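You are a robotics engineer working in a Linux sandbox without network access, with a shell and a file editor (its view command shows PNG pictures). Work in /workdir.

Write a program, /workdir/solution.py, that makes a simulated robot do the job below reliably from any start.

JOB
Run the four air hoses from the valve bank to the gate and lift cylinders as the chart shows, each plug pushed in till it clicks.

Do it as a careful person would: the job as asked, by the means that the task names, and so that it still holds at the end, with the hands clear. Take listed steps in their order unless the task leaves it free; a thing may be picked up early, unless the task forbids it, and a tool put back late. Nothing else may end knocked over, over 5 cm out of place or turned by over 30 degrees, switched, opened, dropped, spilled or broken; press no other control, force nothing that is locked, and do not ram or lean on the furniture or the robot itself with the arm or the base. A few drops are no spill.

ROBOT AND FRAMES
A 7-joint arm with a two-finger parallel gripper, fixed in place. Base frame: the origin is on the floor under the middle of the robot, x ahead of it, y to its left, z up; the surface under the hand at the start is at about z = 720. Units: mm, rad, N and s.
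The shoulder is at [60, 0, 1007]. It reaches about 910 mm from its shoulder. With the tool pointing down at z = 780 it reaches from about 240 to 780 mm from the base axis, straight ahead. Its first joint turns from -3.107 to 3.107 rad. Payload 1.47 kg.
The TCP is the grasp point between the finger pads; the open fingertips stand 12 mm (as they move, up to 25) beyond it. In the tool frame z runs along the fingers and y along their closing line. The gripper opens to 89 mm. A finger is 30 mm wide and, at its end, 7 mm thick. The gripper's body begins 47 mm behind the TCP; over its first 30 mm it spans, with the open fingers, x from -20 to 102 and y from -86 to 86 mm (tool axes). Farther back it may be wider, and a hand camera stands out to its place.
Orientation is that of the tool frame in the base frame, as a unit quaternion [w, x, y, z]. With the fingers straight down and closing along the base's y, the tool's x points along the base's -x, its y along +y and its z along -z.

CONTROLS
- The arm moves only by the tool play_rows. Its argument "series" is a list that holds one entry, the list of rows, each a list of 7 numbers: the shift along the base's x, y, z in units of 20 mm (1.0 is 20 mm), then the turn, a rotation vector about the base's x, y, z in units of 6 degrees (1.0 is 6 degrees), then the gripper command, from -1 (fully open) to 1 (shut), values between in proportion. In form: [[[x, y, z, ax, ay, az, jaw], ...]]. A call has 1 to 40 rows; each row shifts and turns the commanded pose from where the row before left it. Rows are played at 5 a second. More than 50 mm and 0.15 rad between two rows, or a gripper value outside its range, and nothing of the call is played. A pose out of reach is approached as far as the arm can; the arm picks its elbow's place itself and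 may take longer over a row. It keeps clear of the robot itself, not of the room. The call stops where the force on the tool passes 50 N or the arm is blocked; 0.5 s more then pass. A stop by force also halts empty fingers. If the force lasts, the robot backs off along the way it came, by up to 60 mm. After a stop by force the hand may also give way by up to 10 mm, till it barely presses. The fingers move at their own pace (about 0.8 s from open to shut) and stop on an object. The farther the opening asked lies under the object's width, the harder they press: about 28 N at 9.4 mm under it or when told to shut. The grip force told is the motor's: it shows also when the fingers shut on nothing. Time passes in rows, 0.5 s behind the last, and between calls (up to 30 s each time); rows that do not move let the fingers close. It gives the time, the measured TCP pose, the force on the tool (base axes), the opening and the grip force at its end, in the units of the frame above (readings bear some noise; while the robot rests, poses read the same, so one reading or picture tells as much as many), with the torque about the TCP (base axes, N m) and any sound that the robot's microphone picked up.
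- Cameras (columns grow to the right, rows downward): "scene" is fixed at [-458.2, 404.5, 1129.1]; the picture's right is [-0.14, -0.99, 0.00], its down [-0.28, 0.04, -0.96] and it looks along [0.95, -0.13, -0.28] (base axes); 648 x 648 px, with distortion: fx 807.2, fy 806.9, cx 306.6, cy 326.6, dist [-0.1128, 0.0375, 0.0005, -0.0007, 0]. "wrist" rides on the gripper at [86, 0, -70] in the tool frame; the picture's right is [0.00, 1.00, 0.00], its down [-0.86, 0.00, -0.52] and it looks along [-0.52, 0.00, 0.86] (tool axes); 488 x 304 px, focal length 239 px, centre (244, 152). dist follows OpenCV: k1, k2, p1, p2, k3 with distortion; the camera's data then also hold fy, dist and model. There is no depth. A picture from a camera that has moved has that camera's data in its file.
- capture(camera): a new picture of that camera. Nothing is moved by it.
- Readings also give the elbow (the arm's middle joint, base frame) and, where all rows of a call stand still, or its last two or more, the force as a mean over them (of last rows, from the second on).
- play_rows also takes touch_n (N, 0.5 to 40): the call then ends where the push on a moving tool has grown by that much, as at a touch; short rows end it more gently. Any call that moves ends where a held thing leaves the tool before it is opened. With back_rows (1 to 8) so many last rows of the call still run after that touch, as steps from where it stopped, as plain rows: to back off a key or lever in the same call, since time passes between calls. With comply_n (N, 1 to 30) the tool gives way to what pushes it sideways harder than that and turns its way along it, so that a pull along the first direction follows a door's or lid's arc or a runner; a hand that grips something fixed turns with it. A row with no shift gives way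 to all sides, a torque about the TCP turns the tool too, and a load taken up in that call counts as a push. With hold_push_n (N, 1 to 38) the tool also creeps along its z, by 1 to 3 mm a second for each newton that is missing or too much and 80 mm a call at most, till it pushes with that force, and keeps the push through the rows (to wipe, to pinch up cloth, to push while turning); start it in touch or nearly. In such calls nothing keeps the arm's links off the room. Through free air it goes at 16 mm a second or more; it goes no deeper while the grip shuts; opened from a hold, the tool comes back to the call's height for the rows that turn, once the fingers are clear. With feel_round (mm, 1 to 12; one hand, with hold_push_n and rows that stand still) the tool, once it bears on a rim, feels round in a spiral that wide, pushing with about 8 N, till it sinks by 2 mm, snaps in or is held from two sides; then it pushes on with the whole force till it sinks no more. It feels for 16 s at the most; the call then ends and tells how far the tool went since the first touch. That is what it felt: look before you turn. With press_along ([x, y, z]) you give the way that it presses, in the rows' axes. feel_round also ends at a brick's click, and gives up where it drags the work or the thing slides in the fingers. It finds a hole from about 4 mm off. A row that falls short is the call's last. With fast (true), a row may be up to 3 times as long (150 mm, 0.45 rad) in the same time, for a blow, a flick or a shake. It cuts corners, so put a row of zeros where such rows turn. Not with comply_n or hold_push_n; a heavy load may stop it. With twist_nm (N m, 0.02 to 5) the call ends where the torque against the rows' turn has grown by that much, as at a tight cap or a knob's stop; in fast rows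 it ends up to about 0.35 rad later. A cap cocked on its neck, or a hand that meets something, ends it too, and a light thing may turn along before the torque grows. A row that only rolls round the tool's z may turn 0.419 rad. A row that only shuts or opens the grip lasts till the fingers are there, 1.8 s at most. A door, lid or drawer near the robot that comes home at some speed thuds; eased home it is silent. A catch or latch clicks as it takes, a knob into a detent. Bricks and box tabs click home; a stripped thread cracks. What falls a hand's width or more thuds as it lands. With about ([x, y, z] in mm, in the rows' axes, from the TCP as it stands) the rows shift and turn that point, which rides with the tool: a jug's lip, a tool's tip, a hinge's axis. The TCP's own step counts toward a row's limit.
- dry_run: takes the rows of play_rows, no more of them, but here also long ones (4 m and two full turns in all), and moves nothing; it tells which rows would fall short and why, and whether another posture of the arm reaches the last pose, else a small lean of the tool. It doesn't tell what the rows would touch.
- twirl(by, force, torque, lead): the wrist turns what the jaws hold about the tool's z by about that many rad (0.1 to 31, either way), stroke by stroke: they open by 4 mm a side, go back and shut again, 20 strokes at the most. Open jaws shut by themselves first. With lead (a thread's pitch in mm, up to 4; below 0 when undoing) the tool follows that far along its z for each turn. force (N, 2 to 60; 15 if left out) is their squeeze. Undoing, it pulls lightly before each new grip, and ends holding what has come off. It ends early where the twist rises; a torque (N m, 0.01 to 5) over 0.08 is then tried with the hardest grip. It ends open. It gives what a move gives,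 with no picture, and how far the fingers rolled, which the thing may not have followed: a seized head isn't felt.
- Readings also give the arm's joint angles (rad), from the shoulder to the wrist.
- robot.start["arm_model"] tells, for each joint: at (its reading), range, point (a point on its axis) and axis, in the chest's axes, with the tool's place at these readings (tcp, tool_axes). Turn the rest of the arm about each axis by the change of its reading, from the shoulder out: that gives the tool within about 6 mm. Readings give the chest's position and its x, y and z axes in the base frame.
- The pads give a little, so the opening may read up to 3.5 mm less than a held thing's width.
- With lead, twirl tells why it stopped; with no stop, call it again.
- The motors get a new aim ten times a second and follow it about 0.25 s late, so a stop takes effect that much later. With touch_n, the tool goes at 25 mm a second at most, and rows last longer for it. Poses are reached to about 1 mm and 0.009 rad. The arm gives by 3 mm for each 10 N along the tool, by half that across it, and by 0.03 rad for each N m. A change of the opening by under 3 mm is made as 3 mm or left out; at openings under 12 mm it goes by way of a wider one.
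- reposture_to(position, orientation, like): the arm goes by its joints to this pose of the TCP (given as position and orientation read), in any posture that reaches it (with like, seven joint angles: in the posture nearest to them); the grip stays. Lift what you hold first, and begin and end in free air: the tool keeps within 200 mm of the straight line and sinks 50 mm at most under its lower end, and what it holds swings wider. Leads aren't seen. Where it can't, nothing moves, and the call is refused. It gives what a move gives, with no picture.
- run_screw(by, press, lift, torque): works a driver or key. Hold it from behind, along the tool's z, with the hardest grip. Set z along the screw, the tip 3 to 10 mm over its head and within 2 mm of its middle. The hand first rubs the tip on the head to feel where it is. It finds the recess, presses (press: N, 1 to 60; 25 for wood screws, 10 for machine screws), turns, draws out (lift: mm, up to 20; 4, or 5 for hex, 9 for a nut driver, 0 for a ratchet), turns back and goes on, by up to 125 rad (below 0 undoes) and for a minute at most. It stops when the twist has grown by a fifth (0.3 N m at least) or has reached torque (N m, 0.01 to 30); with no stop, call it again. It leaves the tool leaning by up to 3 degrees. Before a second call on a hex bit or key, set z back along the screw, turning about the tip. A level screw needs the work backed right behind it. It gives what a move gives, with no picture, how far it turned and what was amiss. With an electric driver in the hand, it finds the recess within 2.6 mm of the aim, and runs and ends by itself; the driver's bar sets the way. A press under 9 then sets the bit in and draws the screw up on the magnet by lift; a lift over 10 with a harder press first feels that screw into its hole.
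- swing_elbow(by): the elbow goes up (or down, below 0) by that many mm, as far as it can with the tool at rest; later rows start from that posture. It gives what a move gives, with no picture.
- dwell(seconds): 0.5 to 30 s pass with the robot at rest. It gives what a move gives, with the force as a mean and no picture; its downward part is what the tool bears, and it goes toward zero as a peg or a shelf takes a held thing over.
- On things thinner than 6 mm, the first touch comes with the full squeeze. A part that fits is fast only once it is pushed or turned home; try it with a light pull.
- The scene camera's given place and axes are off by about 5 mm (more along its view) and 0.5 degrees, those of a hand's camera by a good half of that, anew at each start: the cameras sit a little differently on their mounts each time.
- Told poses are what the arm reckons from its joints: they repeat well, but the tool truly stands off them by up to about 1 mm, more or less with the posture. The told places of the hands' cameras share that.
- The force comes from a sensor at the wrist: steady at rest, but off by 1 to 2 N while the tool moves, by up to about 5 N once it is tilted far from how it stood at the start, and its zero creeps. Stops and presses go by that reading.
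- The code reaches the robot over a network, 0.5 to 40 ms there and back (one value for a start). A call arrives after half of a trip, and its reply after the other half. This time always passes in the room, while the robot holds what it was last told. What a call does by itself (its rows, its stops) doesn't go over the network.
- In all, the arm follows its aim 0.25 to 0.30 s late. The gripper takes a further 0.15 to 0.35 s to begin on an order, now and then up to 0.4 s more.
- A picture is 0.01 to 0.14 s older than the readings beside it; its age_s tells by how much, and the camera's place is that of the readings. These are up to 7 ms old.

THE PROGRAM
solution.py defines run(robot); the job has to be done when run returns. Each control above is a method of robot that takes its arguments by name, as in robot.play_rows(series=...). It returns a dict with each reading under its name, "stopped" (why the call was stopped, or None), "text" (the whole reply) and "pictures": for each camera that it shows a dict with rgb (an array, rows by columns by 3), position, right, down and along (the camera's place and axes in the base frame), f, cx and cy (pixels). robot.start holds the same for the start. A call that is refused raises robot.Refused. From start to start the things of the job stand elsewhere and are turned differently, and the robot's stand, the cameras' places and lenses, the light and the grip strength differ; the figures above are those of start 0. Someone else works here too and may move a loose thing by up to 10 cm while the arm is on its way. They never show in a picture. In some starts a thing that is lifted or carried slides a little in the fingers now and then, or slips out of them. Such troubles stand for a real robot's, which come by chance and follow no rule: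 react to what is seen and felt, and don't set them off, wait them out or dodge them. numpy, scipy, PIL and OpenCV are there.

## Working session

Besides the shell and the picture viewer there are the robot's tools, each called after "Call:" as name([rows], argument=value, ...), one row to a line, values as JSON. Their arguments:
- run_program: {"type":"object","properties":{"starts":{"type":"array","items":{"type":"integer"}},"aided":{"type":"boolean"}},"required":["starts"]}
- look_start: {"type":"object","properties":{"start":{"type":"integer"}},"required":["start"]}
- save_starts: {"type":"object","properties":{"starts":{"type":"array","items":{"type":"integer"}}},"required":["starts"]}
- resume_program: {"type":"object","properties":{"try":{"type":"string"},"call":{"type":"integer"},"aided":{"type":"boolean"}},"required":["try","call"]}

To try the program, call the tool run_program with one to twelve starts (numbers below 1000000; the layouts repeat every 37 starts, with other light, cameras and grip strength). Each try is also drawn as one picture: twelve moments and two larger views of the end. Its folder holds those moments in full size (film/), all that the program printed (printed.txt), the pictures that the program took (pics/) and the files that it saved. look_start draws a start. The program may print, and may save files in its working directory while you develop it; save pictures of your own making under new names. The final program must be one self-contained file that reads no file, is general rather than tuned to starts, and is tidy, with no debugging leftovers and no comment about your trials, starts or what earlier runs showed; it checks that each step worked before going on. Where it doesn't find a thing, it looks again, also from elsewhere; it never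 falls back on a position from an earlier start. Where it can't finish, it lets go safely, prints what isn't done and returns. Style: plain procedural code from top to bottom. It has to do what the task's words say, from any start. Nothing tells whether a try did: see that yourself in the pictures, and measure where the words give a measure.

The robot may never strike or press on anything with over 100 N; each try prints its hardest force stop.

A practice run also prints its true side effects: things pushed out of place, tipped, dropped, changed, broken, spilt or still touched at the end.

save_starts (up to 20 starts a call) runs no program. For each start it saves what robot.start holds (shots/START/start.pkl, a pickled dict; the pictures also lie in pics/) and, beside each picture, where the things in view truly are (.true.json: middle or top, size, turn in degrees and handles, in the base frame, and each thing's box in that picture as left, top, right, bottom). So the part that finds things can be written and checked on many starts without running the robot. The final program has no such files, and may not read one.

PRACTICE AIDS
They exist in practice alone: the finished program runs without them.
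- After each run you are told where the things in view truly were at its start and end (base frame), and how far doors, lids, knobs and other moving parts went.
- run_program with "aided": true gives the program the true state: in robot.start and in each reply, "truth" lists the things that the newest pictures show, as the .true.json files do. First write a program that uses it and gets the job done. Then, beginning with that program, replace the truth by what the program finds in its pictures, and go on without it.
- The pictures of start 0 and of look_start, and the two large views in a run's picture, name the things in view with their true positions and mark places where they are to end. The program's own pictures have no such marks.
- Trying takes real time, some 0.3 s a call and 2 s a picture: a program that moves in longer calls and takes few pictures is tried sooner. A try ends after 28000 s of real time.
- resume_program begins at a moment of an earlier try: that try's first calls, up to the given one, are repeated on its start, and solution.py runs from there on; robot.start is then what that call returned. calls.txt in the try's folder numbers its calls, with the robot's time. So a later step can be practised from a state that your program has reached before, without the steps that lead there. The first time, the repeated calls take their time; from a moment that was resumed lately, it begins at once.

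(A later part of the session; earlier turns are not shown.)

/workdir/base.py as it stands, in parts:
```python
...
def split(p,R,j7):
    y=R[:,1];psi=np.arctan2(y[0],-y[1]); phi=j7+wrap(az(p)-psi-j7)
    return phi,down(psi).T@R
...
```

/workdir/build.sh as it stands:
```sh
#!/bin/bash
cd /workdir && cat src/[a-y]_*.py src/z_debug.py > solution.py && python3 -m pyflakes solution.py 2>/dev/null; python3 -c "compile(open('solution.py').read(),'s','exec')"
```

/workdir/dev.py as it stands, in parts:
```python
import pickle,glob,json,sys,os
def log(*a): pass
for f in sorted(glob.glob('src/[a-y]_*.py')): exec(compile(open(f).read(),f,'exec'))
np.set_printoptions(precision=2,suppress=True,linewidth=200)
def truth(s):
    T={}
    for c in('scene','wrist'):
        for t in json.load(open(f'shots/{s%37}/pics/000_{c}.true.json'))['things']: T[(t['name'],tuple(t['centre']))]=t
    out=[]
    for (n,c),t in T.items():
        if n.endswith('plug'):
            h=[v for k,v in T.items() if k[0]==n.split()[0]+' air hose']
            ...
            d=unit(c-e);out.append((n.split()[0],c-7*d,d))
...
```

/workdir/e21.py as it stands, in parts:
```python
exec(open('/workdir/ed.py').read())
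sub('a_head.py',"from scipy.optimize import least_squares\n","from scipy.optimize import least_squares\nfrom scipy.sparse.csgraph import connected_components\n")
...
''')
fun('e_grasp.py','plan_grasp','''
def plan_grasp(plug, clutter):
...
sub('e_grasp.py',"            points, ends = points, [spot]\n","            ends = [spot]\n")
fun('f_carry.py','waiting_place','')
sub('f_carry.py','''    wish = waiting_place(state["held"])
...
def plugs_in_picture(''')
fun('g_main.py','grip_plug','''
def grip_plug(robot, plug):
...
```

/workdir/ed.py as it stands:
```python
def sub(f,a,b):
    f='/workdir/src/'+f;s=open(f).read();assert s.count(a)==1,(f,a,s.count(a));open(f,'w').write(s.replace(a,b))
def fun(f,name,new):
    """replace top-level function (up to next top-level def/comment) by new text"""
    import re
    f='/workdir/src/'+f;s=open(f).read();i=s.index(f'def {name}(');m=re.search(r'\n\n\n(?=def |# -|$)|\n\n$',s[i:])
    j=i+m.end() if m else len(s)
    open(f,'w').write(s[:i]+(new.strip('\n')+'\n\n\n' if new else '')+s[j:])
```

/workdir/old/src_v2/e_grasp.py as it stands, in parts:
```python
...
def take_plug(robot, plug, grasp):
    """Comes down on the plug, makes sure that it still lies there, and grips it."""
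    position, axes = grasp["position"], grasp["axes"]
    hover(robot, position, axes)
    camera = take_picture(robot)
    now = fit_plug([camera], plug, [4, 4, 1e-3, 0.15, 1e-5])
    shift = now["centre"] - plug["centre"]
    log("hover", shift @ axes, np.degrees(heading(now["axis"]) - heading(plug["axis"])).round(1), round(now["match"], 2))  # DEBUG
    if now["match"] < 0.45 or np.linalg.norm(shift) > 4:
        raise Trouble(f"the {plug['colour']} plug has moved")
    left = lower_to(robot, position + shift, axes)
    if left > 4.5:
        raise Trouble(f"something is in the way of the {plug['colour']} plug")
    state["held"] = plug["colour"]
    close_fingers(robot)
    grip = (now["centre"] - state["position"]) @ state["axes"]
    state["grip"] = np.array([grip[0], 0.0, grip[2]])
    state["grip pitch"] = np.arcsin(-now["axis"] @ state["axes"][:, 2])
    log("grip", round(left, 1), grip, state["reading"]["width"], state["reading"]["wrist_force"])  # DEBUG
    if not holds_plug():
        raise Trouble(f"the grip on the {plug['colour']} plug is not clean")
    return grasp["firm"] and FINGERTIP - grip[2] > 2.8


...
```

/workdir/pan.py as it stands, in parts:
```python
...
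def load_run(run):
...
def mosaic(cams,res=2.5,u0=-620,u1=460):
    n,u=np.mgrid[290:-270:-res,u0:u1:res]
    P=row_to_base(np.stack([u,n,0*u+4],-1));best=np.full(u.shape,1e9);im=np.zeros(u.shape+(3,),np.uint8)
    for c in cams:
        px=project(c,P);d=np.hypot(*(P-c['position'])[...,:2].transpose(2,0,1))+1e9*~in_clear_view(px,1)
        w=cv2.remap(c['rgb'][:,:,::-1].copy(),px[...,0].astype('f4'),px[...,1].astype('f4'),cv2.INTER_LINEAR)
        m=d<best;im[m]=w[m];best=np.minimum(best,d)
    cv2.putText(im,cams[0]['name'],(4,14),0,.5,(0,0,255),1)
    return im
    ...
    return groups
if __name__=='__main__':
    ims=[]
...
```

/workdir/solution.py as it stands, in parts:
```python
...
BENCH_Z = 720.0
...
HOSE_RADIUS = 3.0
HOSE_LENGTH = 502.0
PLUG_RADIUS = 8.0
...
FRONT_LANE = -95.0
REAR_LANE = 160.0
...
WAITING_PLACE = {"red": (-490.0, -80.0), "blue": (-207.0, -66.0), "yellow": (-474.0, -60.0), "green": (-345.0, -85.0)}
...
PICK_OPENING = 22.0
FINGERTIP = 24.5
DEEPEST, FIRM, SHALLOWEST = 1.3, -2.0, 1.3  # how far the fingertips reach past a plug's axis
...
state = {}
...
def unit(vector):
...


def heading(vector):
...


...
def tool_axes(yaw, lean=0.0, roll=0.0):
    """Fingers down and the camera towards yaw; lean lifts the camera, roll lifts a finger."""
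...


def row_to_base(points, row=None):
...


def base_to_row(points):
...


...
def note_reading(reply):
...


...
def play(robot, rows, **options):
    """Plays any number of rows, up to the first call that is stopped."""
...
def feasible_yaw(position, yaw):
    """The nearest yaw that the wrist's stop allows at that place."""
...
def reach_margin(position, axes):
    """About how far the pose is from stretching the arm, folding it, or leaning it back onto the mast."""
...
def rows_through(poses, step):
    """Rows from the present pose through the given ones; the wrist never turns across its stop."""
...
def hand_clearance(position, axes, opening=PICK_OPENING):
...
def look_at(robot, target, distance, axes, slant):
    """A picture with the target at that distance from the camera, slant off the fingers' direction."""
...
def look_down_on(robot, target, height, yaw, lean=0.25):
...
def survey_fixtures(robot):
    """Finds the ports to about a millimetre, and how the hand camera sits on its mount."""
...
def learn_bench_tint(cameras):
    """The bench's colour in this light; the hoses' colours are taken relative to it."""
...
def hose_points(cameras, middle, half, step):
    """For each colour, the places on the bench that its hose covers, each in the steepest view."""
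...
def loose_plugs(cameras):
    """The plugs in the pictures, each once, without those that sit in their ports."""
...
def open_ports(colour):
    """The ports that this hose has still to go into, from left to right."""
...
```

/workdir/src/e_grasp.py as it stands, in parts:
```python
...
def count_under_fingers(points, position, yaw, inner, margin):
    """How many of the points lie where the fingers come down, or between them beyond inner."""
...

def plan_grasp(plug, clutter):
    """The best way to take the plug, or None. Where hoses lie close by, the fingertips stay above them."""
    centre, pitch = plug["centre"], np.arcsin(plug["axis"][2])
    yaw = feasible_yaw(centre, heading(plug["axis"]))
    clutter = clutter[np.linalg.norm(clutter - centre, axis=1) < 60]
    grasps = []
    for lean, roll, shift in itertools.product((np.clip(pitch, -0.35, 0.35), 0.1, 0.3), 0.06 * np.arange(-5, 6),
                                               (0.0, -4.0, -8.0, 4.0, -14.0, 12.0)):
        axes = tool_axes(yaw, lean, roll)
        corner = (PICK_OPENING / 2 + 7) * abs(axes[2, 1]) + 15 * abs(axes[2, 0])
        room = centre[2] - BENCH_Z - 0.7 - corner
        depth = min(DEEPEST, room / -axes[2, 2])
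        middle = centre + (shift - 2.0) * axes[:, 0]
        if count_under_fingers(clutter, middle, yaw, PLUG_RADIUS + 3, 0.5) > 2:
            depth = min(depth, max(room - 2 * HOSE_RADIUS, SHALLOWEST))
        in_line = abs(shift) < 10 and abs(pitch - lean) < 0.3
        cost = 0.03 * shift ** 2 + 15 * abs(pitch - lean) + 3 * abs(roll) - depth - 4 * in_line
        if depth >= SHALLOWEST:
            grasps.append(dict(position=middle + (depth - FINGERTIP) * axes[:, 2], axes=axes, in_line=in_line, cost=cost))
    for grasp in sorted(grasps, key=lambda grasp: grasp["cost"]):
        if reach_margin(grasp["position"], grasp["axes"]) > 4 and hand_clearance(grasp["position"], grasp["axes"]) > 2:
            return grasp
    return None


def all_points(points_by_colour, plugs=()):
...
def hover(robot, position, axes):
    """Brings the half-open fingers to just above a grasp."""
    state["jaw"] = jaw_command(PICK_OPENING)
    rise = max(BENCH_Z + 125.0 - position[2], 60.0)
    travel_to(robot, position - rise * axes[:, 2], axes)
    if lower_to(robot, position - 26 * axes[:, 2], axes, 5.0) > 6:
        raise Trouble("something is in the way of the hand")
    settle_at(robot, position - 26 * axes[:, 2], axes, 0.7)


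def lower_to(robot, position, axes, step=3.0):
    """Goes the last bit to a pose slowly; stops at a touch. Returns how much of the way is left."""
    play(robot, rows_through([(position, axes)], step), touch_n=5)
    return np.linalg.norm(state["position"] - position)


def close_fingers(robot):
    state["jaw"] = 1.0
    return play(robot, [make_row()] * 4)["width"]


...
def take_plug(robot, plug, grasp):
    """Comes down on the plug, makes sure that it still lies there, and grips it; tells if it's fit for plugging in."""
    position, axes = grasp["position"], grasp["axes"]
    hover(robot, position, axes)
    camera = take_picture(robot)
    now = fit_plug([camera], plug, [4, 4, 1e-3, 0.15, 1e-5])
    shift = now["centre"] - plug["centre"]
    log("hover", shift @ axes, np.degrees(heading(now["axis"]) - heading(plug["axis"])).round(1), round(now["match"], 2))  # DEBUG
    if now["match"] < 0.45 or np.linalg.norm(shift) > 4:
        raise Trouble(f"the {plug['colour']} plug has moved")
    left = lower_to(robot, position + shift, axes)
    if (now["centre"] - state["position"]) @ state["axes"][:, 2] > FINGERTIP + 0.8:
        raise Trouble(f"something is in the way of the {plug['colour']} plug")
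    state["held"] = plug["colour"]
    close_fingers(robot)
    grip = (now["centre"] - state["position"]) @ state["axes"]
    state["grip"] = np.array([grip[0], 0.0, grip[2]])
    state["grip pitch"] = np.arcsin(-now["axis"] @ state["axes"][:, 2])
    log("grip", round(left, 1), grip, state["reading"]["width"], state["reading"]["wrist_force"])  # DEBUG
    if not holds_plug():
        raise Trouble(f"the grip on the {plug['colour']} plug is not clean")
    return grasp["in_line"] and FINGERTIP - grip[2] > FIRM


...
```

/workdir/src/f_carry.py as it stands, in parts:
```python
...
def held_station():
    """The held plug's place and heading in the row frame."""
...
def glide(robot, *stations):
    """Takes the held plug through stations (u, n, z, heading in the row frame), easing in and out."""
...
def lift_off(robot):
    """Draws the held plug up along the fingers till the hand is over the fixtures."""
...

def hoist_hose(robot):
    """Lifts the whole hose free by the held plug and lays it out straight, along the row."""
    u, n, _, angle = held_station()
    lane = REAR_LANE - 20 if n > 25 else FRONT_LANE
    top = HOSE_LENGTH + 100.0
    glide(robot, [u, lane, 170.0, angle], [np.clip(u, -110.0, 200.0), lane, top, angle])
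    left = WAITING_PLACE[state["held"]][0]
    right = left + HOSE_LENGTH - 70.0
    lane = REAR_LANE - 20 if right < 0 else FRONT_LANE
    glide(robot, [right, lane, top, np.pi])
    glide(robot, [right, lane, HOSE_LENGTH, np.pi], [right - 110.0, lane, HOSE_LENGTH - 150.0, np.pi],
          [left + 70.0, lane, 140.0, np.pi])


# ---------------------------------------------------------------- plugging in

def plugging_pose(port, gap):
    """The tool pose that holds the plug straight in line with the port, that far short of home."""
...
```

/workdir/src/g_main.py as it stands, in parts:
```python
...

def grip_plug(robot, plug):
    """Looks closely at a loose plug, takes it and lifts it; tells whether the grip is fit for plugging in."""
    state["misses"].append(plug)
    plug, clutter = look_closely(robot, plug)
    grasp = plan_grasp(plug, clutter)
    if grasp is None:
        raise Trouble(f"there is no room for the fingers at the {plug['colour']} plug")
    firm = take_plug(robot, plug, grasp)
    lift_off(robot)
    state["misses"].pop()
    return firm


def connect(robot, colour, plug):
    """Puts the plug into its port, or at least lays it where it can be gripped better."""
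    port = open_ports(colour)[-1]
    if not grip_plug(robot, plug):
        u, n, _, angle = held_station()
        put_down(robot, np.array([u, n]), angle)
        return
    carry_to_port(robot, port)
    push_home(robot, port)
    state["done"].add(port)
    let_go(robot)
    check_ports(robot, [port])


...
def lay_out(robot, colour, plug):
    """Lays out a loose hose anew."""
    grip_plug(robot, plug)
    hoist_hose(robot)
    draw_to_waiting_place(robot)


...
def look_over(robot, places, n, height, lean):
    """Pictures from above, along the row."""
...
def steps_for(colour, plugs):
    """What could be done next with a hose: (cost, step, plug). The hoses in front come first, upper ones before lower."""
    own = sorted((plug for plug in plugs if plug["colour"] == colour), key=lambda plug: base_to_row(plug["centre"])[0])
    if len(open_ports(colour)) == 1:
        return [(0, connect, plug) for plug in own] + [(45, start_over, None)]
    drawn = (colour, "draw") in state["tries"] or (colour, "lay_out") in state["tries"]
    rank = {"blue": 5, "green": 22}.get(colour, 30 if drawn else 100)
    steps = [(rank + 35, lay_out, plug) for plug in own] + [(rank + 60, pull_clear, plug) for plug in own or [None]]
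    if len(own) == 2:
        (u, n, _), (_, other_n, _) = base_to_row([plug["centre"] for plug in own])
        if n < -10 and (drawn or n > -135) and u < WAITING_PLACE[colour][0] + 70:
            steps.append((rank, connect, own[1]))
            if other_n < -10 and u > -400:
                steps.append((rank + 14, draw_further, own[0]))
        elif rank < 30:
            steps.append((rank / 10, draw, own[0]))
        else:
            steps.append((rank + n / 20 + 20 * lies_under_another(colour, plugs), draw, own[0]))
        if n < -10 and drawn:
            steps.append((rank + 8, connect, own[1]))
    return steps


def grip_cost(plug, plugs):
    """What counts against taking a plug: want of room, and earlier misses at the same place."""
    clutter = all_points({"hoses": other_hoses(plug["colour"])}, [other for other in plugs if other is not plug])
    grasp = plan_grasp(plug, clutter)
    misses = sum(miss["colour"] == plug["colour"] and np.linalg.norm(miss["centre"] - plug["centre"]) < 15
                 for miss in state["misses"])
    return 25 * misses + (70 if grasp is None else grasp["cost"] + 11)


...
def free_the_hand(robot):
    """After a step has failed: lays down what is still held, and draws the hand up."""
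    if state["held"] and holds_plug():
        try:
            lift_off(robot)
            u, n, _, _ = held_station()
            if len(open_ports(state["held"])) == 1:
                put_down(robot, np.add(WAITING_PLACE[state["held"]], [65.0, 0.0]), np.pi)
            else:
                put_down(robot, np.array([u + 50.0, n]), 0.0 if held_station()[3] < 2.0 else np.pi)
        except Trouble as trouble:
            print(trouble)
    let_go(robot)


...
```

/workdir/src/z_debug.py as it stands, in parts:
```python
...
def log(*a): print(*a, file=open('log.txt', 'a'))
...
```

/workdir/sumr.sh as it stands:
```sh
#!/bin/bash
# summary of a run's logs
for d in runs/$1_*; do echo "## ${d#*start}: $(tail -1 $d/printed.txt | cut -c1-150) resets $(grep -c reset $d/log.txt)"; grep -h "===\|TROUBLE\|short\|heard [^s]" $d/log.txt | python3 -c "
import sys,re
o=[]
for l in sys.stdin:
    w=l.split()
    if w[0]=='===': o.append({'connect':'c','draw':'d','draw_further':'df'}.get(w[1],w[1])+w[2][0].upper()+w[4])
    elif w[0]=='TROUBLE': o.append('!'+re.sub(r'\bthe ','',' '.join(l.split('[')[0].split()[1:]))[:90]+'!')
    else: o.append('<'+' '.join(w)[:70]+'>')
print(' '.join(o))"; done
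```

Call:
run_program(starts=[38,41,49,52,43,65])

```text
start 38: the program ran to its end; ended at 608 s after 382 calls; force stops 0; side effects: none; picture: runs/021_start38/film.png
truly, at the start (base frame, mm): red air hose middle [729.0, 178.0, 725.0]; red hose plug middle [550.0, 365.0, 728.0], turned -133.0 degrees; red hose plug middle [899.0, -15.0, 728.0], turned 43.0 degrees; blue air hose middle [377.0, 135.0, 724.0]; blue hose plug middle [204.0, 326.0, 728.0], turned 70.0 degrees; blue hose plug middle [551.0, -55.0, 728.0], turned -148.0 degrees; yellow air hose middle [703.0, 211.0, 724.0]; yellow hose plug middle [913.0, 65.0, 728.0], turned 57.0 degrees; green air hose middle [487.0, 96.0, 724.0]; green hose plug middle [338.0, 307.0, 728.0], turned 128.0 degrees; green hose plug middle [635.0, -115.0, 728.0], turned -164.0 degrees
truly, at the end (base frame, mm): red air hose middle [359.0, 146.0, 739.0]; red hose plug middle [409.0, 282.0, 762.0], turned 134.0 degrees; red hose plug middle [502.0, 189.0, 762.0], turned 135.0 degrees; blue air hose middle [565.0, -32.0, 744.0]; blue hose plug middle [535.0, 157.0, 762.0], turned -44.0 degrees; blue hose plug middle [756.0, -64.0, 762.0], turned -51.0 degrees; yellow air hose middle [375.0, 157.0, 748.0]; yellow hose plug middle [346.0, 346.0, 762.0], turned -46.0 degrees; yellow hose plug middle [567.0, 124.0, 762.0], turned -45.0 degrees; green air hose middle [545.0, -39.0, 739.0]; green hose plug middle [599.0, 92.0, 762.0], turned -51.0 degrees; green hose plug middle [692.0, -1.0, 762.0], turned -61.0 degrees
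done 8

start 41: the program ran to its end; ended at 773 s after 439 calls; force stops 0; side effects: none; picture: runs/021_start41/film.png
truly, at the start (base frame, mm): red air hose middle [670.0, 239.0, 724.0]; red hose plug middle [489.0, 423.0, 728.0], turned -172.0 degrees; red hose plug middle [851.0, 55.0, 728.0], turned -161.0 degrees; blue air hose middle [404.0, 229.0, 725.0]; blue hose plug middle [244.0, 432.0, 728.0], turned -140.0 degrees; blue hose plug middle [556.0, 20.0, 728.0], turned 35.0 degrees; yellow air hose middle [699.0, 342.0, 724.0]; yellow hose plug middle [515.0, 523.0, 728.0], turned -152.0 degrees; yellow hose plug middle [883.0, 161.0, 728.0], turned 153.0 degrees; green air hose middle [367.0, 219.0, 724.0]; green hose plug middle [169.0, 380.0, 728.0], turned 52.0 degrees; green hose plug middle [589.0, 89.0, 728.0], turned -140.0 degrees
truly, at the end (base frame, mm): red air hose middle [324.0, 252.0, 739.0]; red hose plug middle [374.0, 388.0, 762.0], turned 133.0 degrees; red hose plug middle [467.0, 295.0, 762.0], turned 136.0 degrees; blue air hose middle [537.0, 67.0, 744.0]; blue hose plug middle [499.0, 263.0, 762.0], turned 134.0 degrees; blue hose plug middle [720.0, 42.0, 762.0], turned 139.0 degrees; yellow air hose middle [340.0, 264.0, 749.0]; yellow hose plug middle [310.0, 452.0, 762.0], turned 136.0 degrees; yellow hose plug middle [531.0, 230.0, 762.0], turned 139.0 degrees; green air hose middle [513.0, 62.0, 740.0]; green hose plug middle [564.0, 198.0, 762.0], turned -45.0 degrees; green hose plug middle [656.0, 104.0, 762.0], turned -66.0 degrees
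done 8

start 49: the program ran to its end; ended at 1223 s after 640 calls; force stops 0; side effects: none; picture: runs/021_start49/film.png
truly, at the start (base frame, mm): red air hose middle [571.0, 298.0, 724.0]; red hose plug middle [391.0, 483.0, 728.0], turned -172.0 degrees; red hose plug middle [750.0, 113.0, 728.0], turned -161.0 degrees; blue air hose middle [458.0, 19.0, 724.0]; blue hose plug middle [282.0, 208.0, 728.0], turned 70.0 degrees; blue hose plug middle [634.0, -169.0, 728.0], turned -148.0 degrees; yellow air hose middle [627.0, 382.0, 724.0]; yellow hose plug middle [456.0, 575.0, 728.0], turned -156.0 degrees; yellow hose plug middle [797.0, 188.0, 728.0], turned 149.0 degrees; green air hose middle [488.0, 61.0, 724.0]; green hose plug middle [313.0, 251.0, 728.0], turned 137.0 degrees; green hose plug middle [663.0, -129.0, 728.0], turned -157.0 degrees
truly, at the end (base frame, mm): red air hose middle [288.0, 216.0, 739.0]; red hose plug middle [339.0, 353.0, 762.0], turned 74.0 degrees; red hose plug middle [431.0, 260.0, 762.0], turned 137.0 degrees; blue air hose middle [498.0, 34.0, 744.0]; blue hose plug middle [464.0, 228.0, 762.0], turned 134.0 degrees; blue hose plug middle [685.0, 6.0, 762.0], turned -50.0 degrees; yellow air hose middle [304.0, 228.0, 750.0]; yellow hose plug middle [275.0, 416.0, 762.0], turned -45.0 degrees; yellow hose plug middle [495.0, 194.0, 762.0], turned -52.0 degrees; green air hose middle [480.0, 26.0, 739.0]; green hose plug middle [529.0, 163.0, 762.0], turned -44.0 degrees; green hose plug middle [622.0, 70.0, 762.0], turned -95.0 degrees
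done 8

start 52: the program ran to its end; ended at 585 s after 373 calls; force stops 0; side effects: none; picture: runs/021_start52/film.png
truly, at the start (base frame, mm): red air hose middle [597.0, 369.0, 724.0]; red hose plug middle [424.0, 560.0, 728.0], turned -174.0 degrees; red hose plug middle [770.0, 177.0, 728.0], turned -163.0 degrees; blue air hose middle [538.0, 161.0, 724.0]; blue hose plug middle [351.0, 339.0, 728.0], turned 74.0 degrees; blue hose plug middle [725.0, -17.0, 728.0], turned -144.0 degrees; yellow air hose middle [660.0, 385.0, 724.0]; yellow hose plug middle [500.0, 587.0, 728.0], turned -159.0 degrees; yellow hose plug middle [821.0, 183.0, 728.0], turned 146.0 degrees; green air hose middle [534.0, 88.0, 724.0]; green hose plug middle [336.0, 253.0, 728.0], turned 144.0 degrees; green hose plug middle [732.0, -78.0, 728.0], turned -149.0 degrees
truly, at the end (base frame, mm): red air hose middle [359.0, 216.0, 739.0]; red hose plug middle [409.0, 353.0, 762.0], turned -47.0 degrees; red hose plug middle [502.0, 260.0, 762.0], turned 136.0 degrees; blue air hose middle [565.0, 39.0, 744.0]; blue hose plug middle [535.0, 228.0, 762.0], turned -43.0 degrees; blue hose plug middle [756.0, 6.0, 762.0], turned 135.0 degrees; yellow air hose middle [376.0, 228.0, 748.0]; yellow hose plug middle [346.0, 416.0, 762.0], turned -132.0 degrees; yellow hose plug middle [567.0, 195.0, 762.0], turned 136.0 degrees; green air hose middle [547.0, 29.0, 739.0]; green hose plug middle [600.0, 162.0, 762.0], turned -47.0 degrees; green hose plug middle [692.0, 70.0, 762.0], turned -60.0 degrees
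done 8

start 43: the program ran to its end; ended at 1552 s after 872 calls; force stops 0; side effects: none; picture: runs/021_start43/film.png
truly, at the start (base frame, mm): red air hose middle [520.0, -142.0, 724.0]; red hose plug middle [529.0, 116.0, 728.0], turned 141.0 degrees; red hose plug middle [511.0, -399.0, 728.0], turned 153.0 degrees; blue air hose middle [286.0, -210.0, 726.0]; blue hose plug middle [241.0, 42.0, 729.0], turned -150.0 degrees; blue hose plug middle [374.0, -451.0, 728.0], turned 22.0 degrees; yellow air hose middle [582.0, -182.0, 724.0]; yellow hose plug middle [570.0, 76.0, 728.0], turned 166.0 degrees; yellow hose plug middle [595.0, -440.0, 728.0], turned 110.0 degrees; green air hose middle [314.0, -304.0, 724.0]; green hose plug middle [350.0, -48.0, 728.0], turned 51.0 degrees; green hose plug middle [281.0, -560.0, 728.0], turned 164.0 degrees
truly, at the end (base frame, mm): red air hose middle [261.0, -88.0, 743.0]; red hose plug middle [389.0, -40.0, 762.0], turned -88.0 degrees; red hose plug middle [389.0, -171.0, 762.0], turned 91.0 degrees; blue air hose middle [274.0, -372.0, 753.0]; blue hose plug middle [389.0, -217.0, 762.0], turned -91.0 degrees; blue hose plug middle [389.0, -530.0, 762.0], turned -91.0 degrees; yellow air hose middle [277.0, -103.0, 758.0]; yellow hose plug middle [389.0, 50.0, 762.0], turned 86.0 degrees; yellow hose plug middle [389.0, -263.0, 762.0], turned 88.0 degrees; green air hose middle [257.0, -380.0, 742.0]; green hose plug middle [389.0, -309.0, 762.0], turned 91.0 degrees; green hose plug middle [389.0, -440.0, 762.0], turned 87.0 degrees; hose chart middle [721.0, -191.0, 853.0], turned -91.0 degrees
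done 8

start 65: the program ran to its end; ended at 1186 s after 727 calls; force stops 0; side effects: none; picture: runs/021_start65/film.png
truly, at the start (base frame, mm): red air hose middle [311.0, 541.0, 724.0]; red hose plug middle [53.0, 536.0, 728.0], turned -125.0 degrees; red hose plug middle [569.0, 545.0, 728.0], turned -114.0 degrees; blue air hose middle [276.0, 343.0, 725.0]; blue hose plug middle [25.0, 292.0, 728.0], turned 96.0 degrees; blue hose plug middle [526.0, 404.0, 728.0], turned -79.0 degrees; yellow air hose middle [216.0, 585.0, 724.0]; yellow hose plug middle [-40.0, 553.0, 728.0], turned -100.0 degrees; yellow hose plug middle [472.0, 616.0, 728.0], turned -155.0 degrees; green air hose middle [228.0, 368.0, 724.0]; green hose plug middle [-30.0, 372.0, 728.0], turned 142.0 degrees; green hose plug middle [485.0, 351.0, 728.0], turned -102.0 degrees; hose chart middle [113.0, 772.0, 853.0], turned 0.0 degrees
truly, at the end (base frame, mm): red air hose middle [101.0, 307.0, 739.0]; red hose plug middle [40.0, 439.0, 762.0], turned 9.0 degrees; red hose plug middle [171.0, 439.0, 762.0], turned -174.0 degrees; blue air hose middle [370.0, 327.0, 743.0]; blue hose plug middle [217.0, 439.0, 762.0], turned 5.0 degrees; blue hose plug middle [530.0, 439.0, 762.0], turned -3.0 degrees; yellow air hose middle [116.0, 329.0, 750.0]; yellow hose plug middle [-50.0, 439.0, 762.0], turned 0.0 degrees; yellow hose plug middle [262.0, 439.0, 762.0], turned -1.0 degrees; green air hose middle [369.0, 308.0, 738.0]; green hose plug middle [309.0, 439.0, 761.0], turned 14.0 degrees; green hose plug middle [440.0, 439.0, 762.0], turned -25.0 degrees
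done 8
```

```bash
cd /workdir; ./sumr.sh 021; grep -h "^grip" runs/021*/log.txt | python3 -c "
import sys,re,numpy as np
d=[24.5-float(re.search(r'\[(.*?)\]',l).group(1).split()[2]) for l in sys.stdin];print(len(d),np.percentile(d,[0,10,50,90,100]))"; grep -h TROUBLE runs/021*/log.txt | cut -c1-200
```

```text
## 38: done 8 resets 2
dG19 cB43 cB76 cG107 cG137 dR175 cR205 cR236 dY275 cY306 cY343
## 41: done 8 resets 4
dG19 cB42 cB73 !blue plug did not click into valve 2 230.7 111 None! cB125 cG155 cG182 dR226 cR256 cR288 dY334 cY364 cY403
## 43: done 8 resets 8
dB19 dG44 cB70 cB102 !hand fell 25 mm short (out of reach) 250.6 130 None! cB144 !blue plug has moved 286.8 152 None! cG161 cG191 !something is in way of hand 355.4 197 None! cG215 start_overB251 <heard pop 260> dfB276 cB302 !blue plug slipped out at lift B 583.6 329 None! cB339 cB369 !something is in way of hand 655.6 375 None! cB393 !blue plug did not click into valve 2 771.1 423 None! start_overB443 <heard pop 451> dfB473 lay_outB502 cB534 cB572 dR607 cR642 cR676 !red plug did not click into gate B 1296.8 712 None! cR726 dY762 cY792 cY832
## 49: done 8 resets 3
dB21 dG44 cB67 cB96 !blue plug did not click into valve 2 262.9 130 None! cB144 !blue plug did not click into valve 2 377.7 176 None! cB193 !blue plug did not click into valve 2 496.1 226 None! cB240 !blue plug did not click into valve 2 607.6 273 None! cG287 cG318 cB348 !blue plug did not click into valve 2 820.6 380 None! cB394 dR430 cR461 cR490 dY531 cY562 cY603
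## 52: done 8 resets 3
dG21 cB44 cB78 cG109 cG136 dR171 cR203 cR233 dY271 cY301 cY335
## 65: done 8 resets 34
dB21 dG46 cB71 cB104 cG135 cG165 dR205 cR239 cR273 dY315 cY349 !yellow plug did not click into valve 3 650.0 386 None! dY408 !something is in way of hand 694.9 414 None! cY433 <short [-430. -124.6 177.9] 59.0 [ 3. -0.4 -0.9 2.6 -0.5 0.8 1. ] None> start_overY483 <heard pop 494> cY521 cY563 !something is in way of hand 943.4 571 stopped in row 11: force on tool changed by as much ! cY590 !something is in way of hand 977.0 596 stopped in row 14: force on tool changed by as much ! start_overY616 <heard pop 624> cY651 cY682
87 [0.1 0.6 1.1 1.8 2.5]
TROUBLE the blue plug did not click into valve 2 230.7 111 None [-21.7 -36.6  64.7] [ 0.6  0.4 -0.1  2.1  0.   0.7 -0.3]
TROUBLE the hand fell 25 mm short (out of reach) 250.6 130 None [-20.  -13.8  75.6] [-0.9  0.1  0.3  2.5 -0.1  0.6 -0.6]
TROUBLE the blue plug has moved 286.8 152 None [-130.3  -75.5   57. ] [-0.8 -0.2  0.4  2.9  0.2  0.4 -1.9]
TROUBLE something is in the way of the hand 355.4 197 None [-181.7 -128.7  114.1] [-1.2 -1.1  1.1  2.9  0.9  1.3 -2.2]
TROUBLE the blue plug slipped out at lift B 583.6 329 None [290.2 -15.   65.5] [-1.1  0.7  0.1  1.5 -0.1  0.9 -1. ]
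TROUBLE something is in the way of the hand 655.6 375 None [-128.1 -145.7  118. ] [-1.2 -1.   0.8  3.   0.8  1.1 -2.5]
TROUBLE the blue plug did not click into valve 2 771.1 423 None [-22.1 -34.8  65.5] [-0.6  0.1 -0.   2.6 -0.   0.6 -0.6]
TROUBLE the red plug did not click into gate B 1296.8 712 None [-200.   -35.1   66.6] [-0.6 -0.1  0.4  2.8  0.1  0.5 -0.2]
TROUBLE the blue plug did not click into valve 2 262.9 130 None [-23.5 -36.3  65.9] [ 0.1  0.2  0.4  2.3 -0.2  0.6 -0.1]
TROUBLE the blue plug did not click into valve 2 377.7 176 None [-20.2 -34.7  65.5] [-0.2  0.3  0.7  2.3 -0.3  0.6 -0.1]
TROUBLE the blue plug did not click into valve 2 496.1 226 None [-20.4 -35.6  67.8] [ 0.8  0.2 -0.3  2.4  0.1  0.6 -0.4]
TROUBLE the blue plug did not click into valve 2 607.6 273 None [-20.3 -35.4  66.6] [ 0.6  0.2 -0.1  2.4  0.1  0.6 -0.3]
TROUBLE the blue plug did not click into valve 2 820.6 380 None [-20.4 -33.9  67.6] [-0.1  0.3  0.6  2.4 -0.3  0.6 -0.1]
TROUBLE the yellow plug did not click into valve 3 650.0 386 None [ 22.2 -37.5  65.9] [ 1.   0.3  0.1  2.3 -0.1  0.6 -0.4]
TROUBLE something is in the way of the hand 694.9 414 None [-333.9 -165.9   76.3] [ 3.  -0.2 -1.   2.8 -0.4  0.5 -0.7]
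TROUBLE something is in the way of the hand 943.4 571 stopped in row 11: the force on the tool changed by as much as was asked; the commanded pose now lies on the row's line, as far along as the tool 
TROUBLE something is in the way of the hand 977.0 596 stopped in row 14: the force on the tool changed by as much as was asked; the commanded pose now lies on the row's line, as far along as the tool 
```

```bash
cd /workdir && grep -B4 "TROUBLE something is in the way of the hand\|TROUBLE the hand fell\|has moved\|slipped" runs/021_start43/log.txt runs/021_start65/log.txt -h | grep -v "^steps" | sed 's/the force on the tool changed.*tool got//' | cut -c1-200; sed -n '194,198p;372,376p' runs/021_start43/calls.txt | cut -c1-260;  sed -n '411,415p;568,572p' runs/021_start65/calls.txt | cut -c1-260; python3 pan.py /tmp/a.png 4 runs/021_start43:90:400 runs/021_start65:300:660
```

```text
   push valve 2 1.2 [21.2 -0.5  1.4] [-3.2  0.7  0.5] None 16.0
   push valve 2 7.8 [10.3 -0.2  1.1] [-1.2  0.1  0.3] None 16.0
   push valve 2 7.7 [10.6  0.5 -5.7] [-8.9 -2.8  0.9] None 16.0
   push valve 2 -4.9 [23.6  0.9  0.9] [-43.1   0.7   1.4] None 15.6
TROUBLE the hand fell 25 mm short (out of reach) 250.6 130 None [-20.  -13.8  75.6] [-0.9  0.1  0.3  2.5 -0.1  0.6 -0.6]
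--
=== connect blue 274.2 144
close blue [-133.9  -74.4    8.8] [166.6  15.7] 0.85
hover [-4.5  0.   0. ] -1.6 0.73
TROUBLE the blue plug has moved 286.8 152 None [-130.3  -75.5   57. ] [-0.8 -0.2  0.4  2.9  0.2  0.4 -1.9]
--
   gap lift A [-0.5 -0.3 -0. ] 0.91
=== connect green 346.1 191
close green [-185.2 -134.7    6. ] [162.8  -7.6] 0.83
TROUBLE something is in the way of the hand 355.4 197 None [-181.7 -128.7  114.1] [-1.2 -1.1  1.1  2.9  0.9  1.3 -2.2]
--
   push lift B 10.7 [ 7.   0.4 -0.8] [-2.7 -1.4 -4.4] None 15.6
   push lift B 2.3 [18.6  0.7 -7.5] [-1.   0.4 -0.3] None 15.6
   push lift B -1.1 [22.4  0.9 -7. ] [-1.9  1.3 -0. ] None 15.6
   push lift B -5.5 [23.6  0.   0.4] [-0.4  0.5  0.1] None 0.0
TROUBLE the blue plug slipped out at lift B 583.6 329 None [290.2 -15.   65.5] [-1.1  0.7  0.1  1.5 -0.1  0.9 -1. ]
--
   gap lift B [-0.6  0.3 -0. ] 0.98
=== connect blue 646.7 369
close blue [-129.  -145.8    6.5] [170.5  -4.9] 0.94
TROUBLE something is in the way of the hand 655.6 375 None [-128.1 -145.7  118. ] [-1.2 -1.   0.8  3.   0.8  1.1 -2.5]
--
=== draw yellow 681.6 408
close yellow [-339.4 -165.5    6.8] [176.2  -6.6] 0.89
TROUBLE something is in the way of the hand 694.9 414 None [-333.9 -165.9   76.3] [ 3.  -0.2 -1.   2.8 -0.4  0.5 -0.7]
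--
=== connect yellow 931.2 563
   reset [ 1.   0.3  0.7  1.6 -0.1  1.3  0.1] [ 1.   0.2  0.5  1.8 -0.1  1.2  0.2]
close yellow [-257.1  162.6   13.3] [ 80.2 -21.3] 0.91
TROUBLE something is in the way of the hand 943.4 571 stopped in row 11:  [-252.9  184.1   96.6] [ 1.5  1.2  0.3  0.7 -0.2  1.6  0.3]
--
   reset [ 1.   0.3  0.7  1.6 -0.1  1.3 -0.1] [ 1.1  0.2  0.5  1.8 -0.1  1.2  0. ]
=== connect yellow 965.7 590
close yellow [-257.1  162.    14.4] [ 80.8 -26.3] 0.91
TROUBLE something is in the way of the hand 977.0 596 stopped in row 14:  [-254.8  180.8   78.6] [ 1.6  1.2  0.2  0.7 -0.1  1.6  0.3]
194 351.1 s play_rows
195 351.2 s capture
196 354.3 s play_rows
197 355.4 s play_rows
198 356.2 s play_rows
372 651.8 s play_rows
373 651.8 s capture
374 654.5 s play_rows
375 655.6 s play_rows
376 656.4 s play_rows
411 688.2 s play_rows
412 688.2 s capture
413 691.3 s play_rows
414 694.9 s play_rows
415 696.2 s play_rows
568 938.6 s play_rows
569 938.6 s capture
570 940.7 s play_rows
571 943.4 s play_rows
572 944.3 s play_rows
```

View /tmp/a.png

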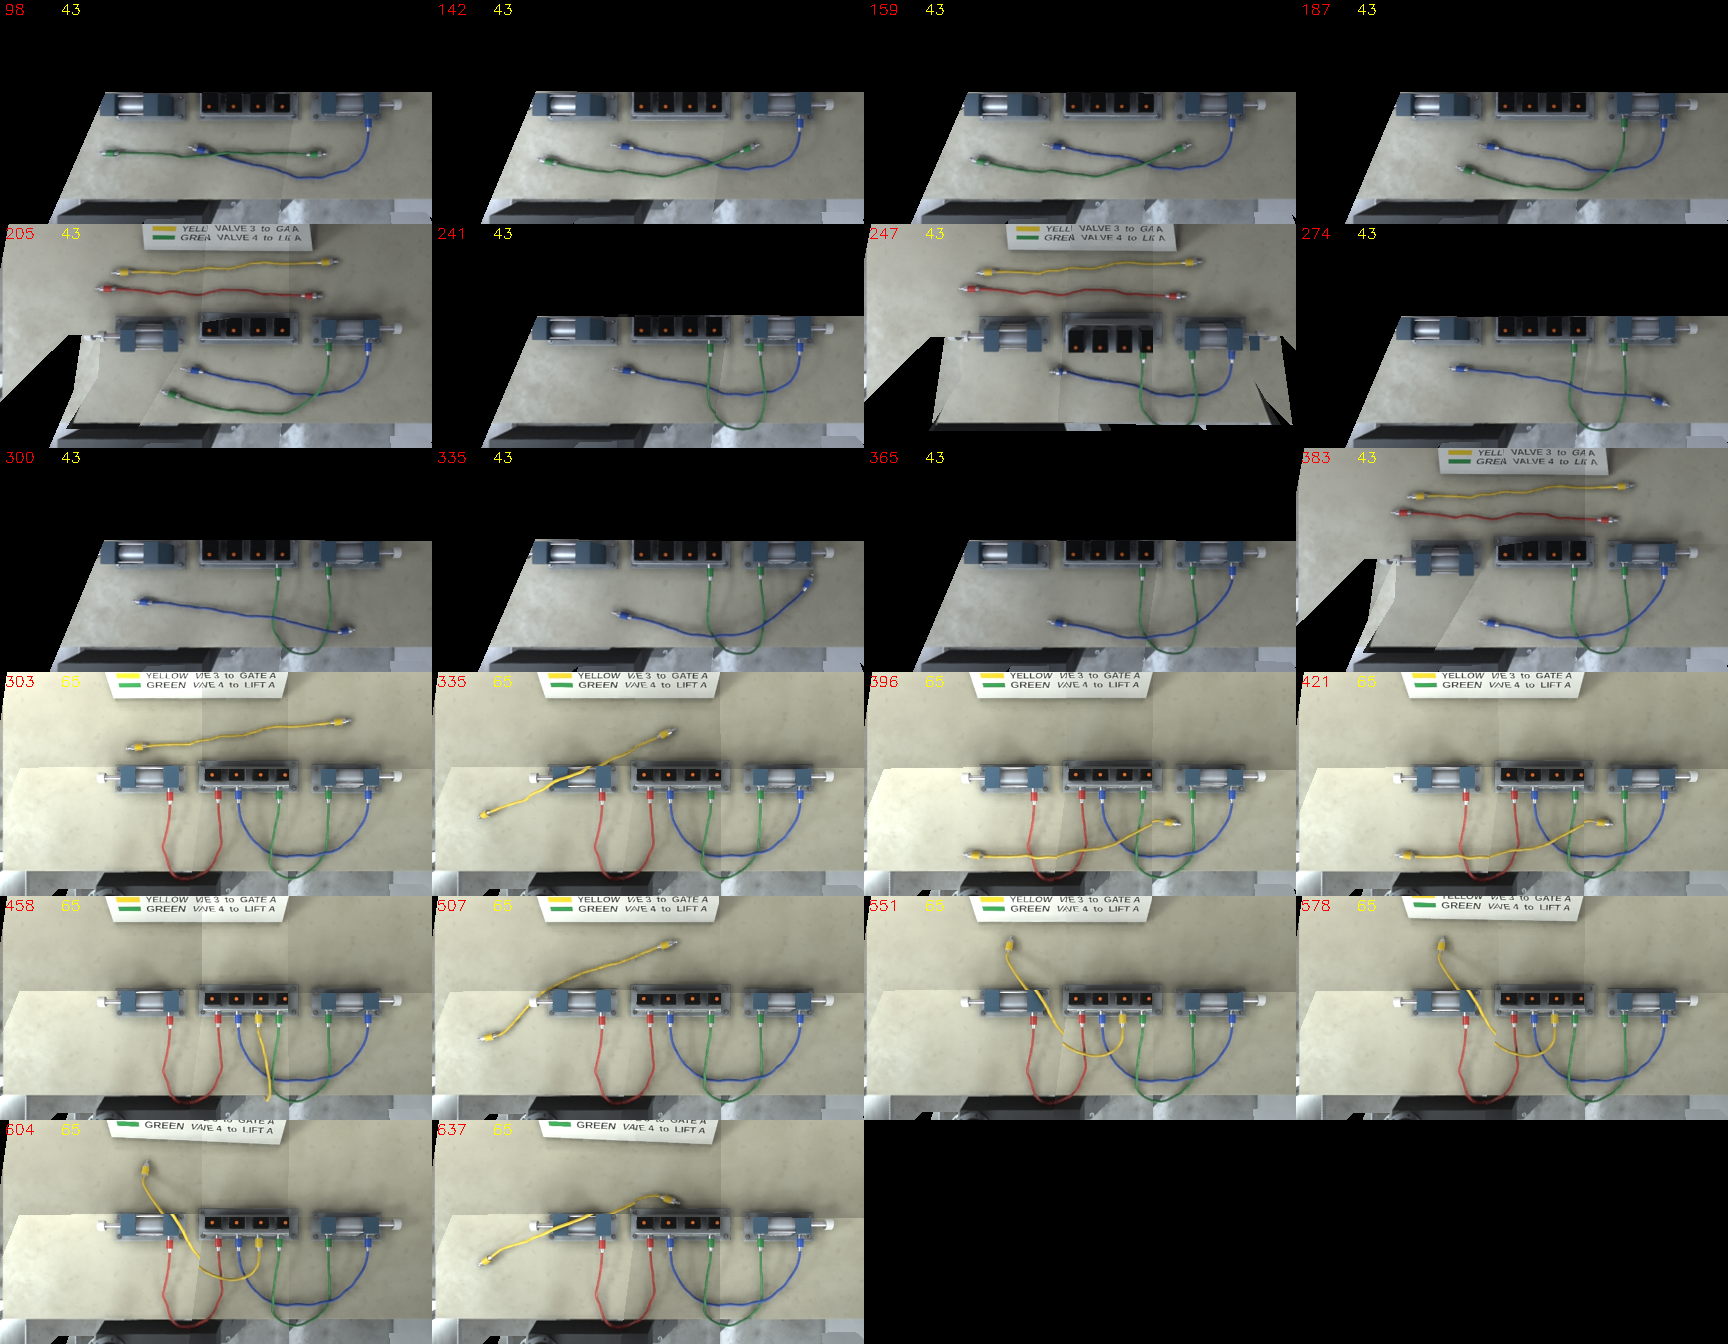

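```bash
cd /workdir && cat > drape.py <<'E'
# drape.py run : state after each rear draw
exec(open('pan.py').read().split("if __name__")[0])
ims=[]
for run in sorted(glob.glob(f'runs/{sys.argv[1]}_*')):
    cams=load_run(run);L=[l.split() for l in open(run+'/log.txt') if l.startswith('===')]
    for a,b in zip(L,L[1:]):
        if a[2] in('red','yellow') and a[1] in('draw','lay_out','start_over'):
            cs=[x for x in cams if int(b[-1])-16<=int(x['name'])<=int(b[-1]) and x['position'][2]>1050][-6:]
            im=mosaic(cs,2.2,-560,160)[15:215];cv2.putText(im,run.split('start')[1]+' '+a[1],(60,14),0,.5,(255,0,0),1);ims.append(im)
ims+=[ims[0]*0]*(-len(ims)%6)
cv2.imwrite('/tmp/a.png',np.vstack([np.hstack(ims[i:i+6]) for i in range(0,len(ims),6)]))
E
python3 drape.py 021
```

```text
(no output)
```

View /tmp/a.png

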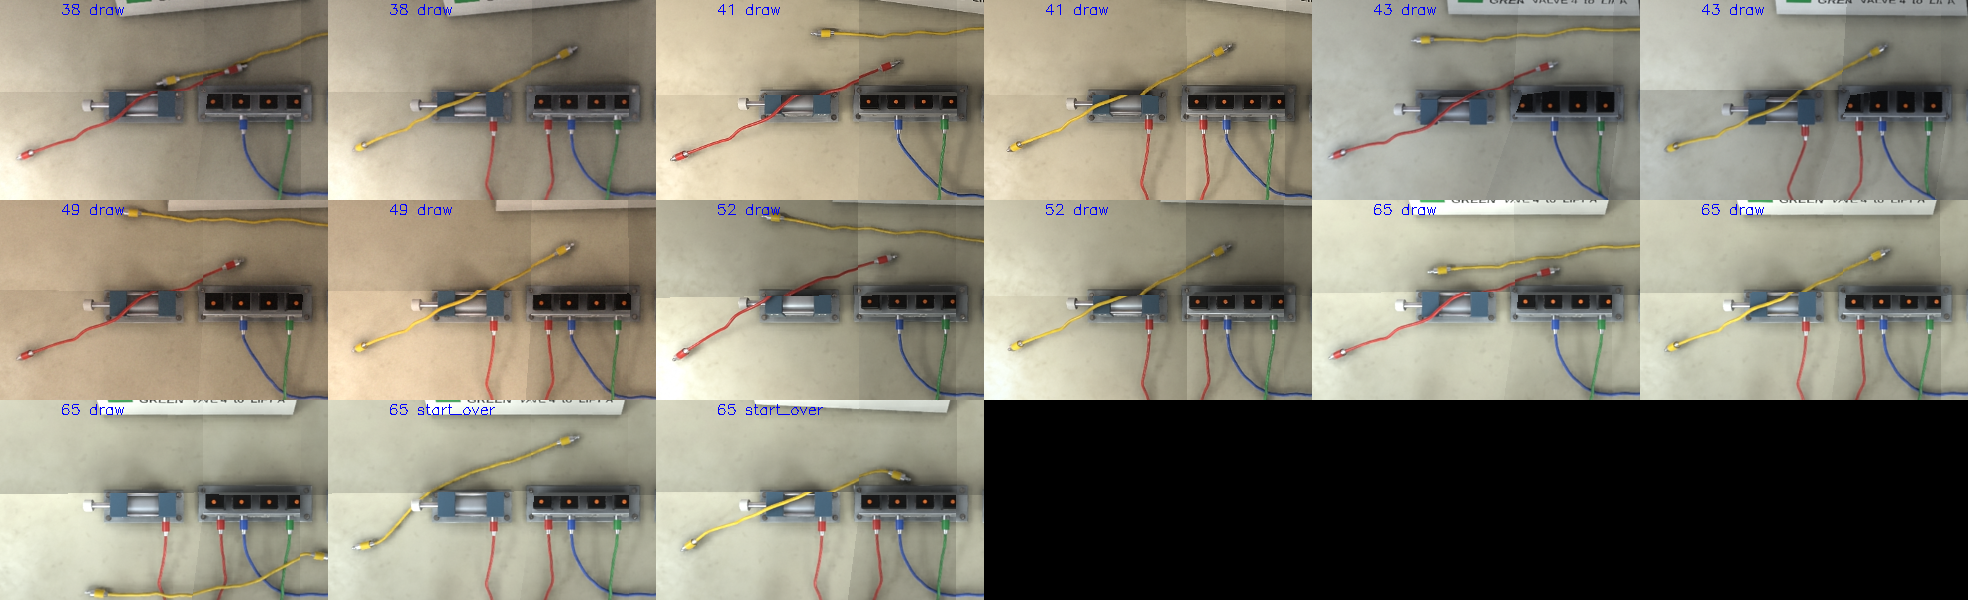

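```bash
cd /workdir && cat > e22.py <<'E'
exec(open('/workdir/ed.py').read())
fun('e_grasp.py','plan_grasp','''
def plan_grasp(plug, clutter):
    """The best way to take the plug, or None. Where hoses lie close by, the fingertips stay above them."""
    centre, pitch = plug["centre"], np.arcsin(plug["axis"][2])
    yaw = feasible_yaw(centre, heading(plug["axis"]))
    clutter = clutter[np.linalg.norm(clutter - centre, axis=1) < 60]
    grasps = []
    for lean, roll, shift in itertools.product((np.clip(pitch, -0.35, 0.35), 0.1, 0.3), 0.06 * np.arange(-5, 6),
                                               (0.0, -4.0, -8.0, 4.0, -14.0, 12.0)):
        axes = tool_axes(yaw, lean, roll)
        corner = (PICK_OPENING / 2 + 7) * abs(axes[2, 1]) + 15 * abs(axes[2, 0])
        room = centre[2] - BENCH_Z - 0.7 - corner
        depth = min(DEEPEST, room / -axes[2, 2])
        middle = centre + (shift - 2.0) * axes[:, 0]
        if count_under_fingers(clutter, middle, yaw, PLUG_RADIUS + 3, 0.5) > 2:
            depth = min(depth, max(room - 2 * HOSE_RADIUS, SHALLOWEST))
        position = middle + (depth - FINGERTIP) * axes[:, 2]
        margin = reach_margin(position, axes)
        cost = (DEEPEST - depth + 0.04 * shift ** 2 + 15 * abs(pitch - lean) + 3 * abs(roll)
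                + 0.12 * max(30 - margin, 0))
        if depth >= SHALLOWEST and margin > 4:
            grasps.append(dict(position=position, axes=axes, cost=cost))
    grasps.sort(key=lambda grasp: grasp["cost"])
    return next((grasp for grasp in grasps if hand_clearance(grasp["position"], grasp["axes"]) > 2), None)
''')
fun('e_grasp.py','lower_to','''
def lower_to(robot, position, axes, step=3.0):
    """Goes the last bit to a pose slowly; stops at a touch. Returns how much of the way is left."""
    for _ in range(4):
        reply = play(robot, rows_through([(position, axes)], step), touch_n=5)
        left = np.linalg.norm(state["position"] - position)
        if left < 5 or "force" in str(reply["stopped"]):
            break
    return left
''')
sub('e_grasp.py','''    return grasp["in_line"] and FINGERTIP - grip[2] > FIRM
''','''

def grip_is_fit():
    """Whether the plug is held well enough to be pushed home; a second plug takes a deeper grip."""
    ahead, _, down = state["grip"]
    deep = FINGERTIP - down > (FIRM if len(open_ports(state["held"])) == 1 else 0.5)
    return deep and -4 < ahead < 12 and abs(state["grip pitch"]) < 0.3
''')
sub('e_grasp.py','''grips it; tells if it's fit for plugging in."""''','''grips it."""''')
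sub('e_grasp.py','np.linalg.norm(shift) > 4:','np.linalg.norm(shift) > 8:')
sub('g_main.py','''takes it and lifts it; tells whether the grip is fit for plugging in."""''','''takes it and lifts it. Till that has worked, it counts as a miss."""''')
sub('g_main.py','''    firm = take_plug(robot, plug, grasp)
    lift_off(robot)
    state["misses"].pop()
    return firm
''','''    take_plug(robot, plug, grasp)
    lift_off(robot)
    state["misses"].pop()
''')
sub('g_main.py','''    if not grip_plug(robot, plug):
''','''    grip_plug(robot, plug)
    if not grip_is_fit():
''')
sub('g_main.py','grasp["cost"] + 11','grasp["cost"]')
sub('g_main.py','[(45, start_over, None)]','[(70, start_over, None)]')
sub('g_main.py','np.array([u + 50.0, n])','np.array([u, n])')
fun('f_carry.py','hoist_hose','''
def hoist_hose(robot):
    """Lifts the whole hose free by the held plug and lays it out straight, towards its waiting place."""
    u, n, _, angle = held_station()
    lane = REAR_LANE - 20 if n > 25 else FRONT_LANE
    top = HOSE_LENGTH + 100.0
    glide(robot, [u, lane, 170.0, angle], [np.clip(u, -110.0, 200.0), lane, top, angle])
    end = np.array(WAITING_PLACE[state["held"]])
    start = np.array([end[0] + HOSE_LENGTH - 70.0, FRONT_LANE])
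    if start[0] < 0:
        start[1] = REAR_LANE + 10
    way = unit(end - start)
    angle = heading(way) % (2 * np.pi)
    glide(robot, [*start, top, angle])
    glide(robot, [*start, HOSE_LENGTH, angle], [*(start + 110 * way), HOSE_LENGTH - 150.0, angle],
          [*(end - 70 * way), 140.0, angle])
''')
E
python3 e22.py && ./build.sh && cat > body9.py <<'E'
survey_fixtures(robot)
cams = look_over(robot, [-230.0, 0.0, 200.0], -30.0, 400.0, 0.2) + look_over(robot, [-230.0, 0.0, 200.0], 130.0, 400.0, 0.4)
learn_bench_tint(cams)
state["hoses"] = hose_points(cams, row_to_base([0, 0, 0]), 700.0, 2.0)
plugs = loose_plugs(cams)
log([(p["colour"], base_to_row(p["centre"]).round()) for p in plugs])
look_down_on(robot, row_to_base([100, 215, 0]), 260, state["row"][2], 0.5)
look_at(robot, row_to_base([80, 215, 0]), 200, tool_axes(state["row"][2] - np.pi / 2, -0.6), 0.3)
E
python3 - <<'E'
import glob
src=''.join(open(g).read() for g in sorted(glob.glob('/workdir/src/[a-y]_*.py')))
src+='''
def run(robot):
    state.clear()
    state.update(jaw=-1.0, mount=np.zeros(6), done=set(), tries={}, misses=[], held=None)
    note_reading(robot.start)
'''+''.join('    '+l for l in open('/workdir/body9.py'))+open('/workdir/src/z_debug.py').read()
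open('/workdir/solution.py','w').write(src)
E
```

```text
(no output)
```

Call:
run_program(starts=[9])

```text
start 9: the program ran to its end; ended at 51 s after 29 calls; force stops 0; side effects: none; picture: runs/022_start9/film.png
truly, at the start (base frame, mm): red air hose middle [598.0, 244.0, 724.0]; red hose plug middle [409.0, 420.0, 728.0], turned -169.0 degrees; red hose plug middle [787.0, 68.0, 728.0], turned -158.0 degrees; blue air hose middle [343.0, 221.0, 724.0]; blue hose plug middle [210.0, 442.0, 728.0], turned 58.0 degrees; blue hose plug middle [477.0, 0.0, 728.0], turned -159.0 degrees; yellow air hose middle [605.0, 385.0, 727.0]; yellow hose plug middle [383.0, 517.0, 728.0], turned -121.0 degrees; yellow hose plug middle [831.0, 264.0, 729.0], turned 48.0 degrees; green air hose middle [459.0, 95.0, 724.0]; green hose plug middle [301.0, 299.0, 728.0], turned 175.0 degrees; green hose plug middle [617.0, -109.0, 728.0], turned -162.0 degrees
truly, at the end (base frame, mm): red air hose middle [598.0, 244.0, 724.0]; red hose plug middle [409.0, 420.0, 728.0], turned -169.0 degrees; blue air hose middle [343.0, 221.0, 724.0]; blue hose plug middle [210.0, 442.0, 728.0], turned 58.0 degrees; blue hose plug middle [477.0, 0.0, 728.0], turned -159.0 degrees; yellow air hose middle [605.0, 385.0, 727.0]; yellow hose plug middle [383.0, 517.0, 728.0], turned -121.0 degrees; green air hose middle [459.0, 95.0, 724.0]; green hose plug middle [301.0, 299.0, 728.0], turned 175.0 degrees; hose chart middle [667.0, 511.0, 853.0], turned -52.0 degrees
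```

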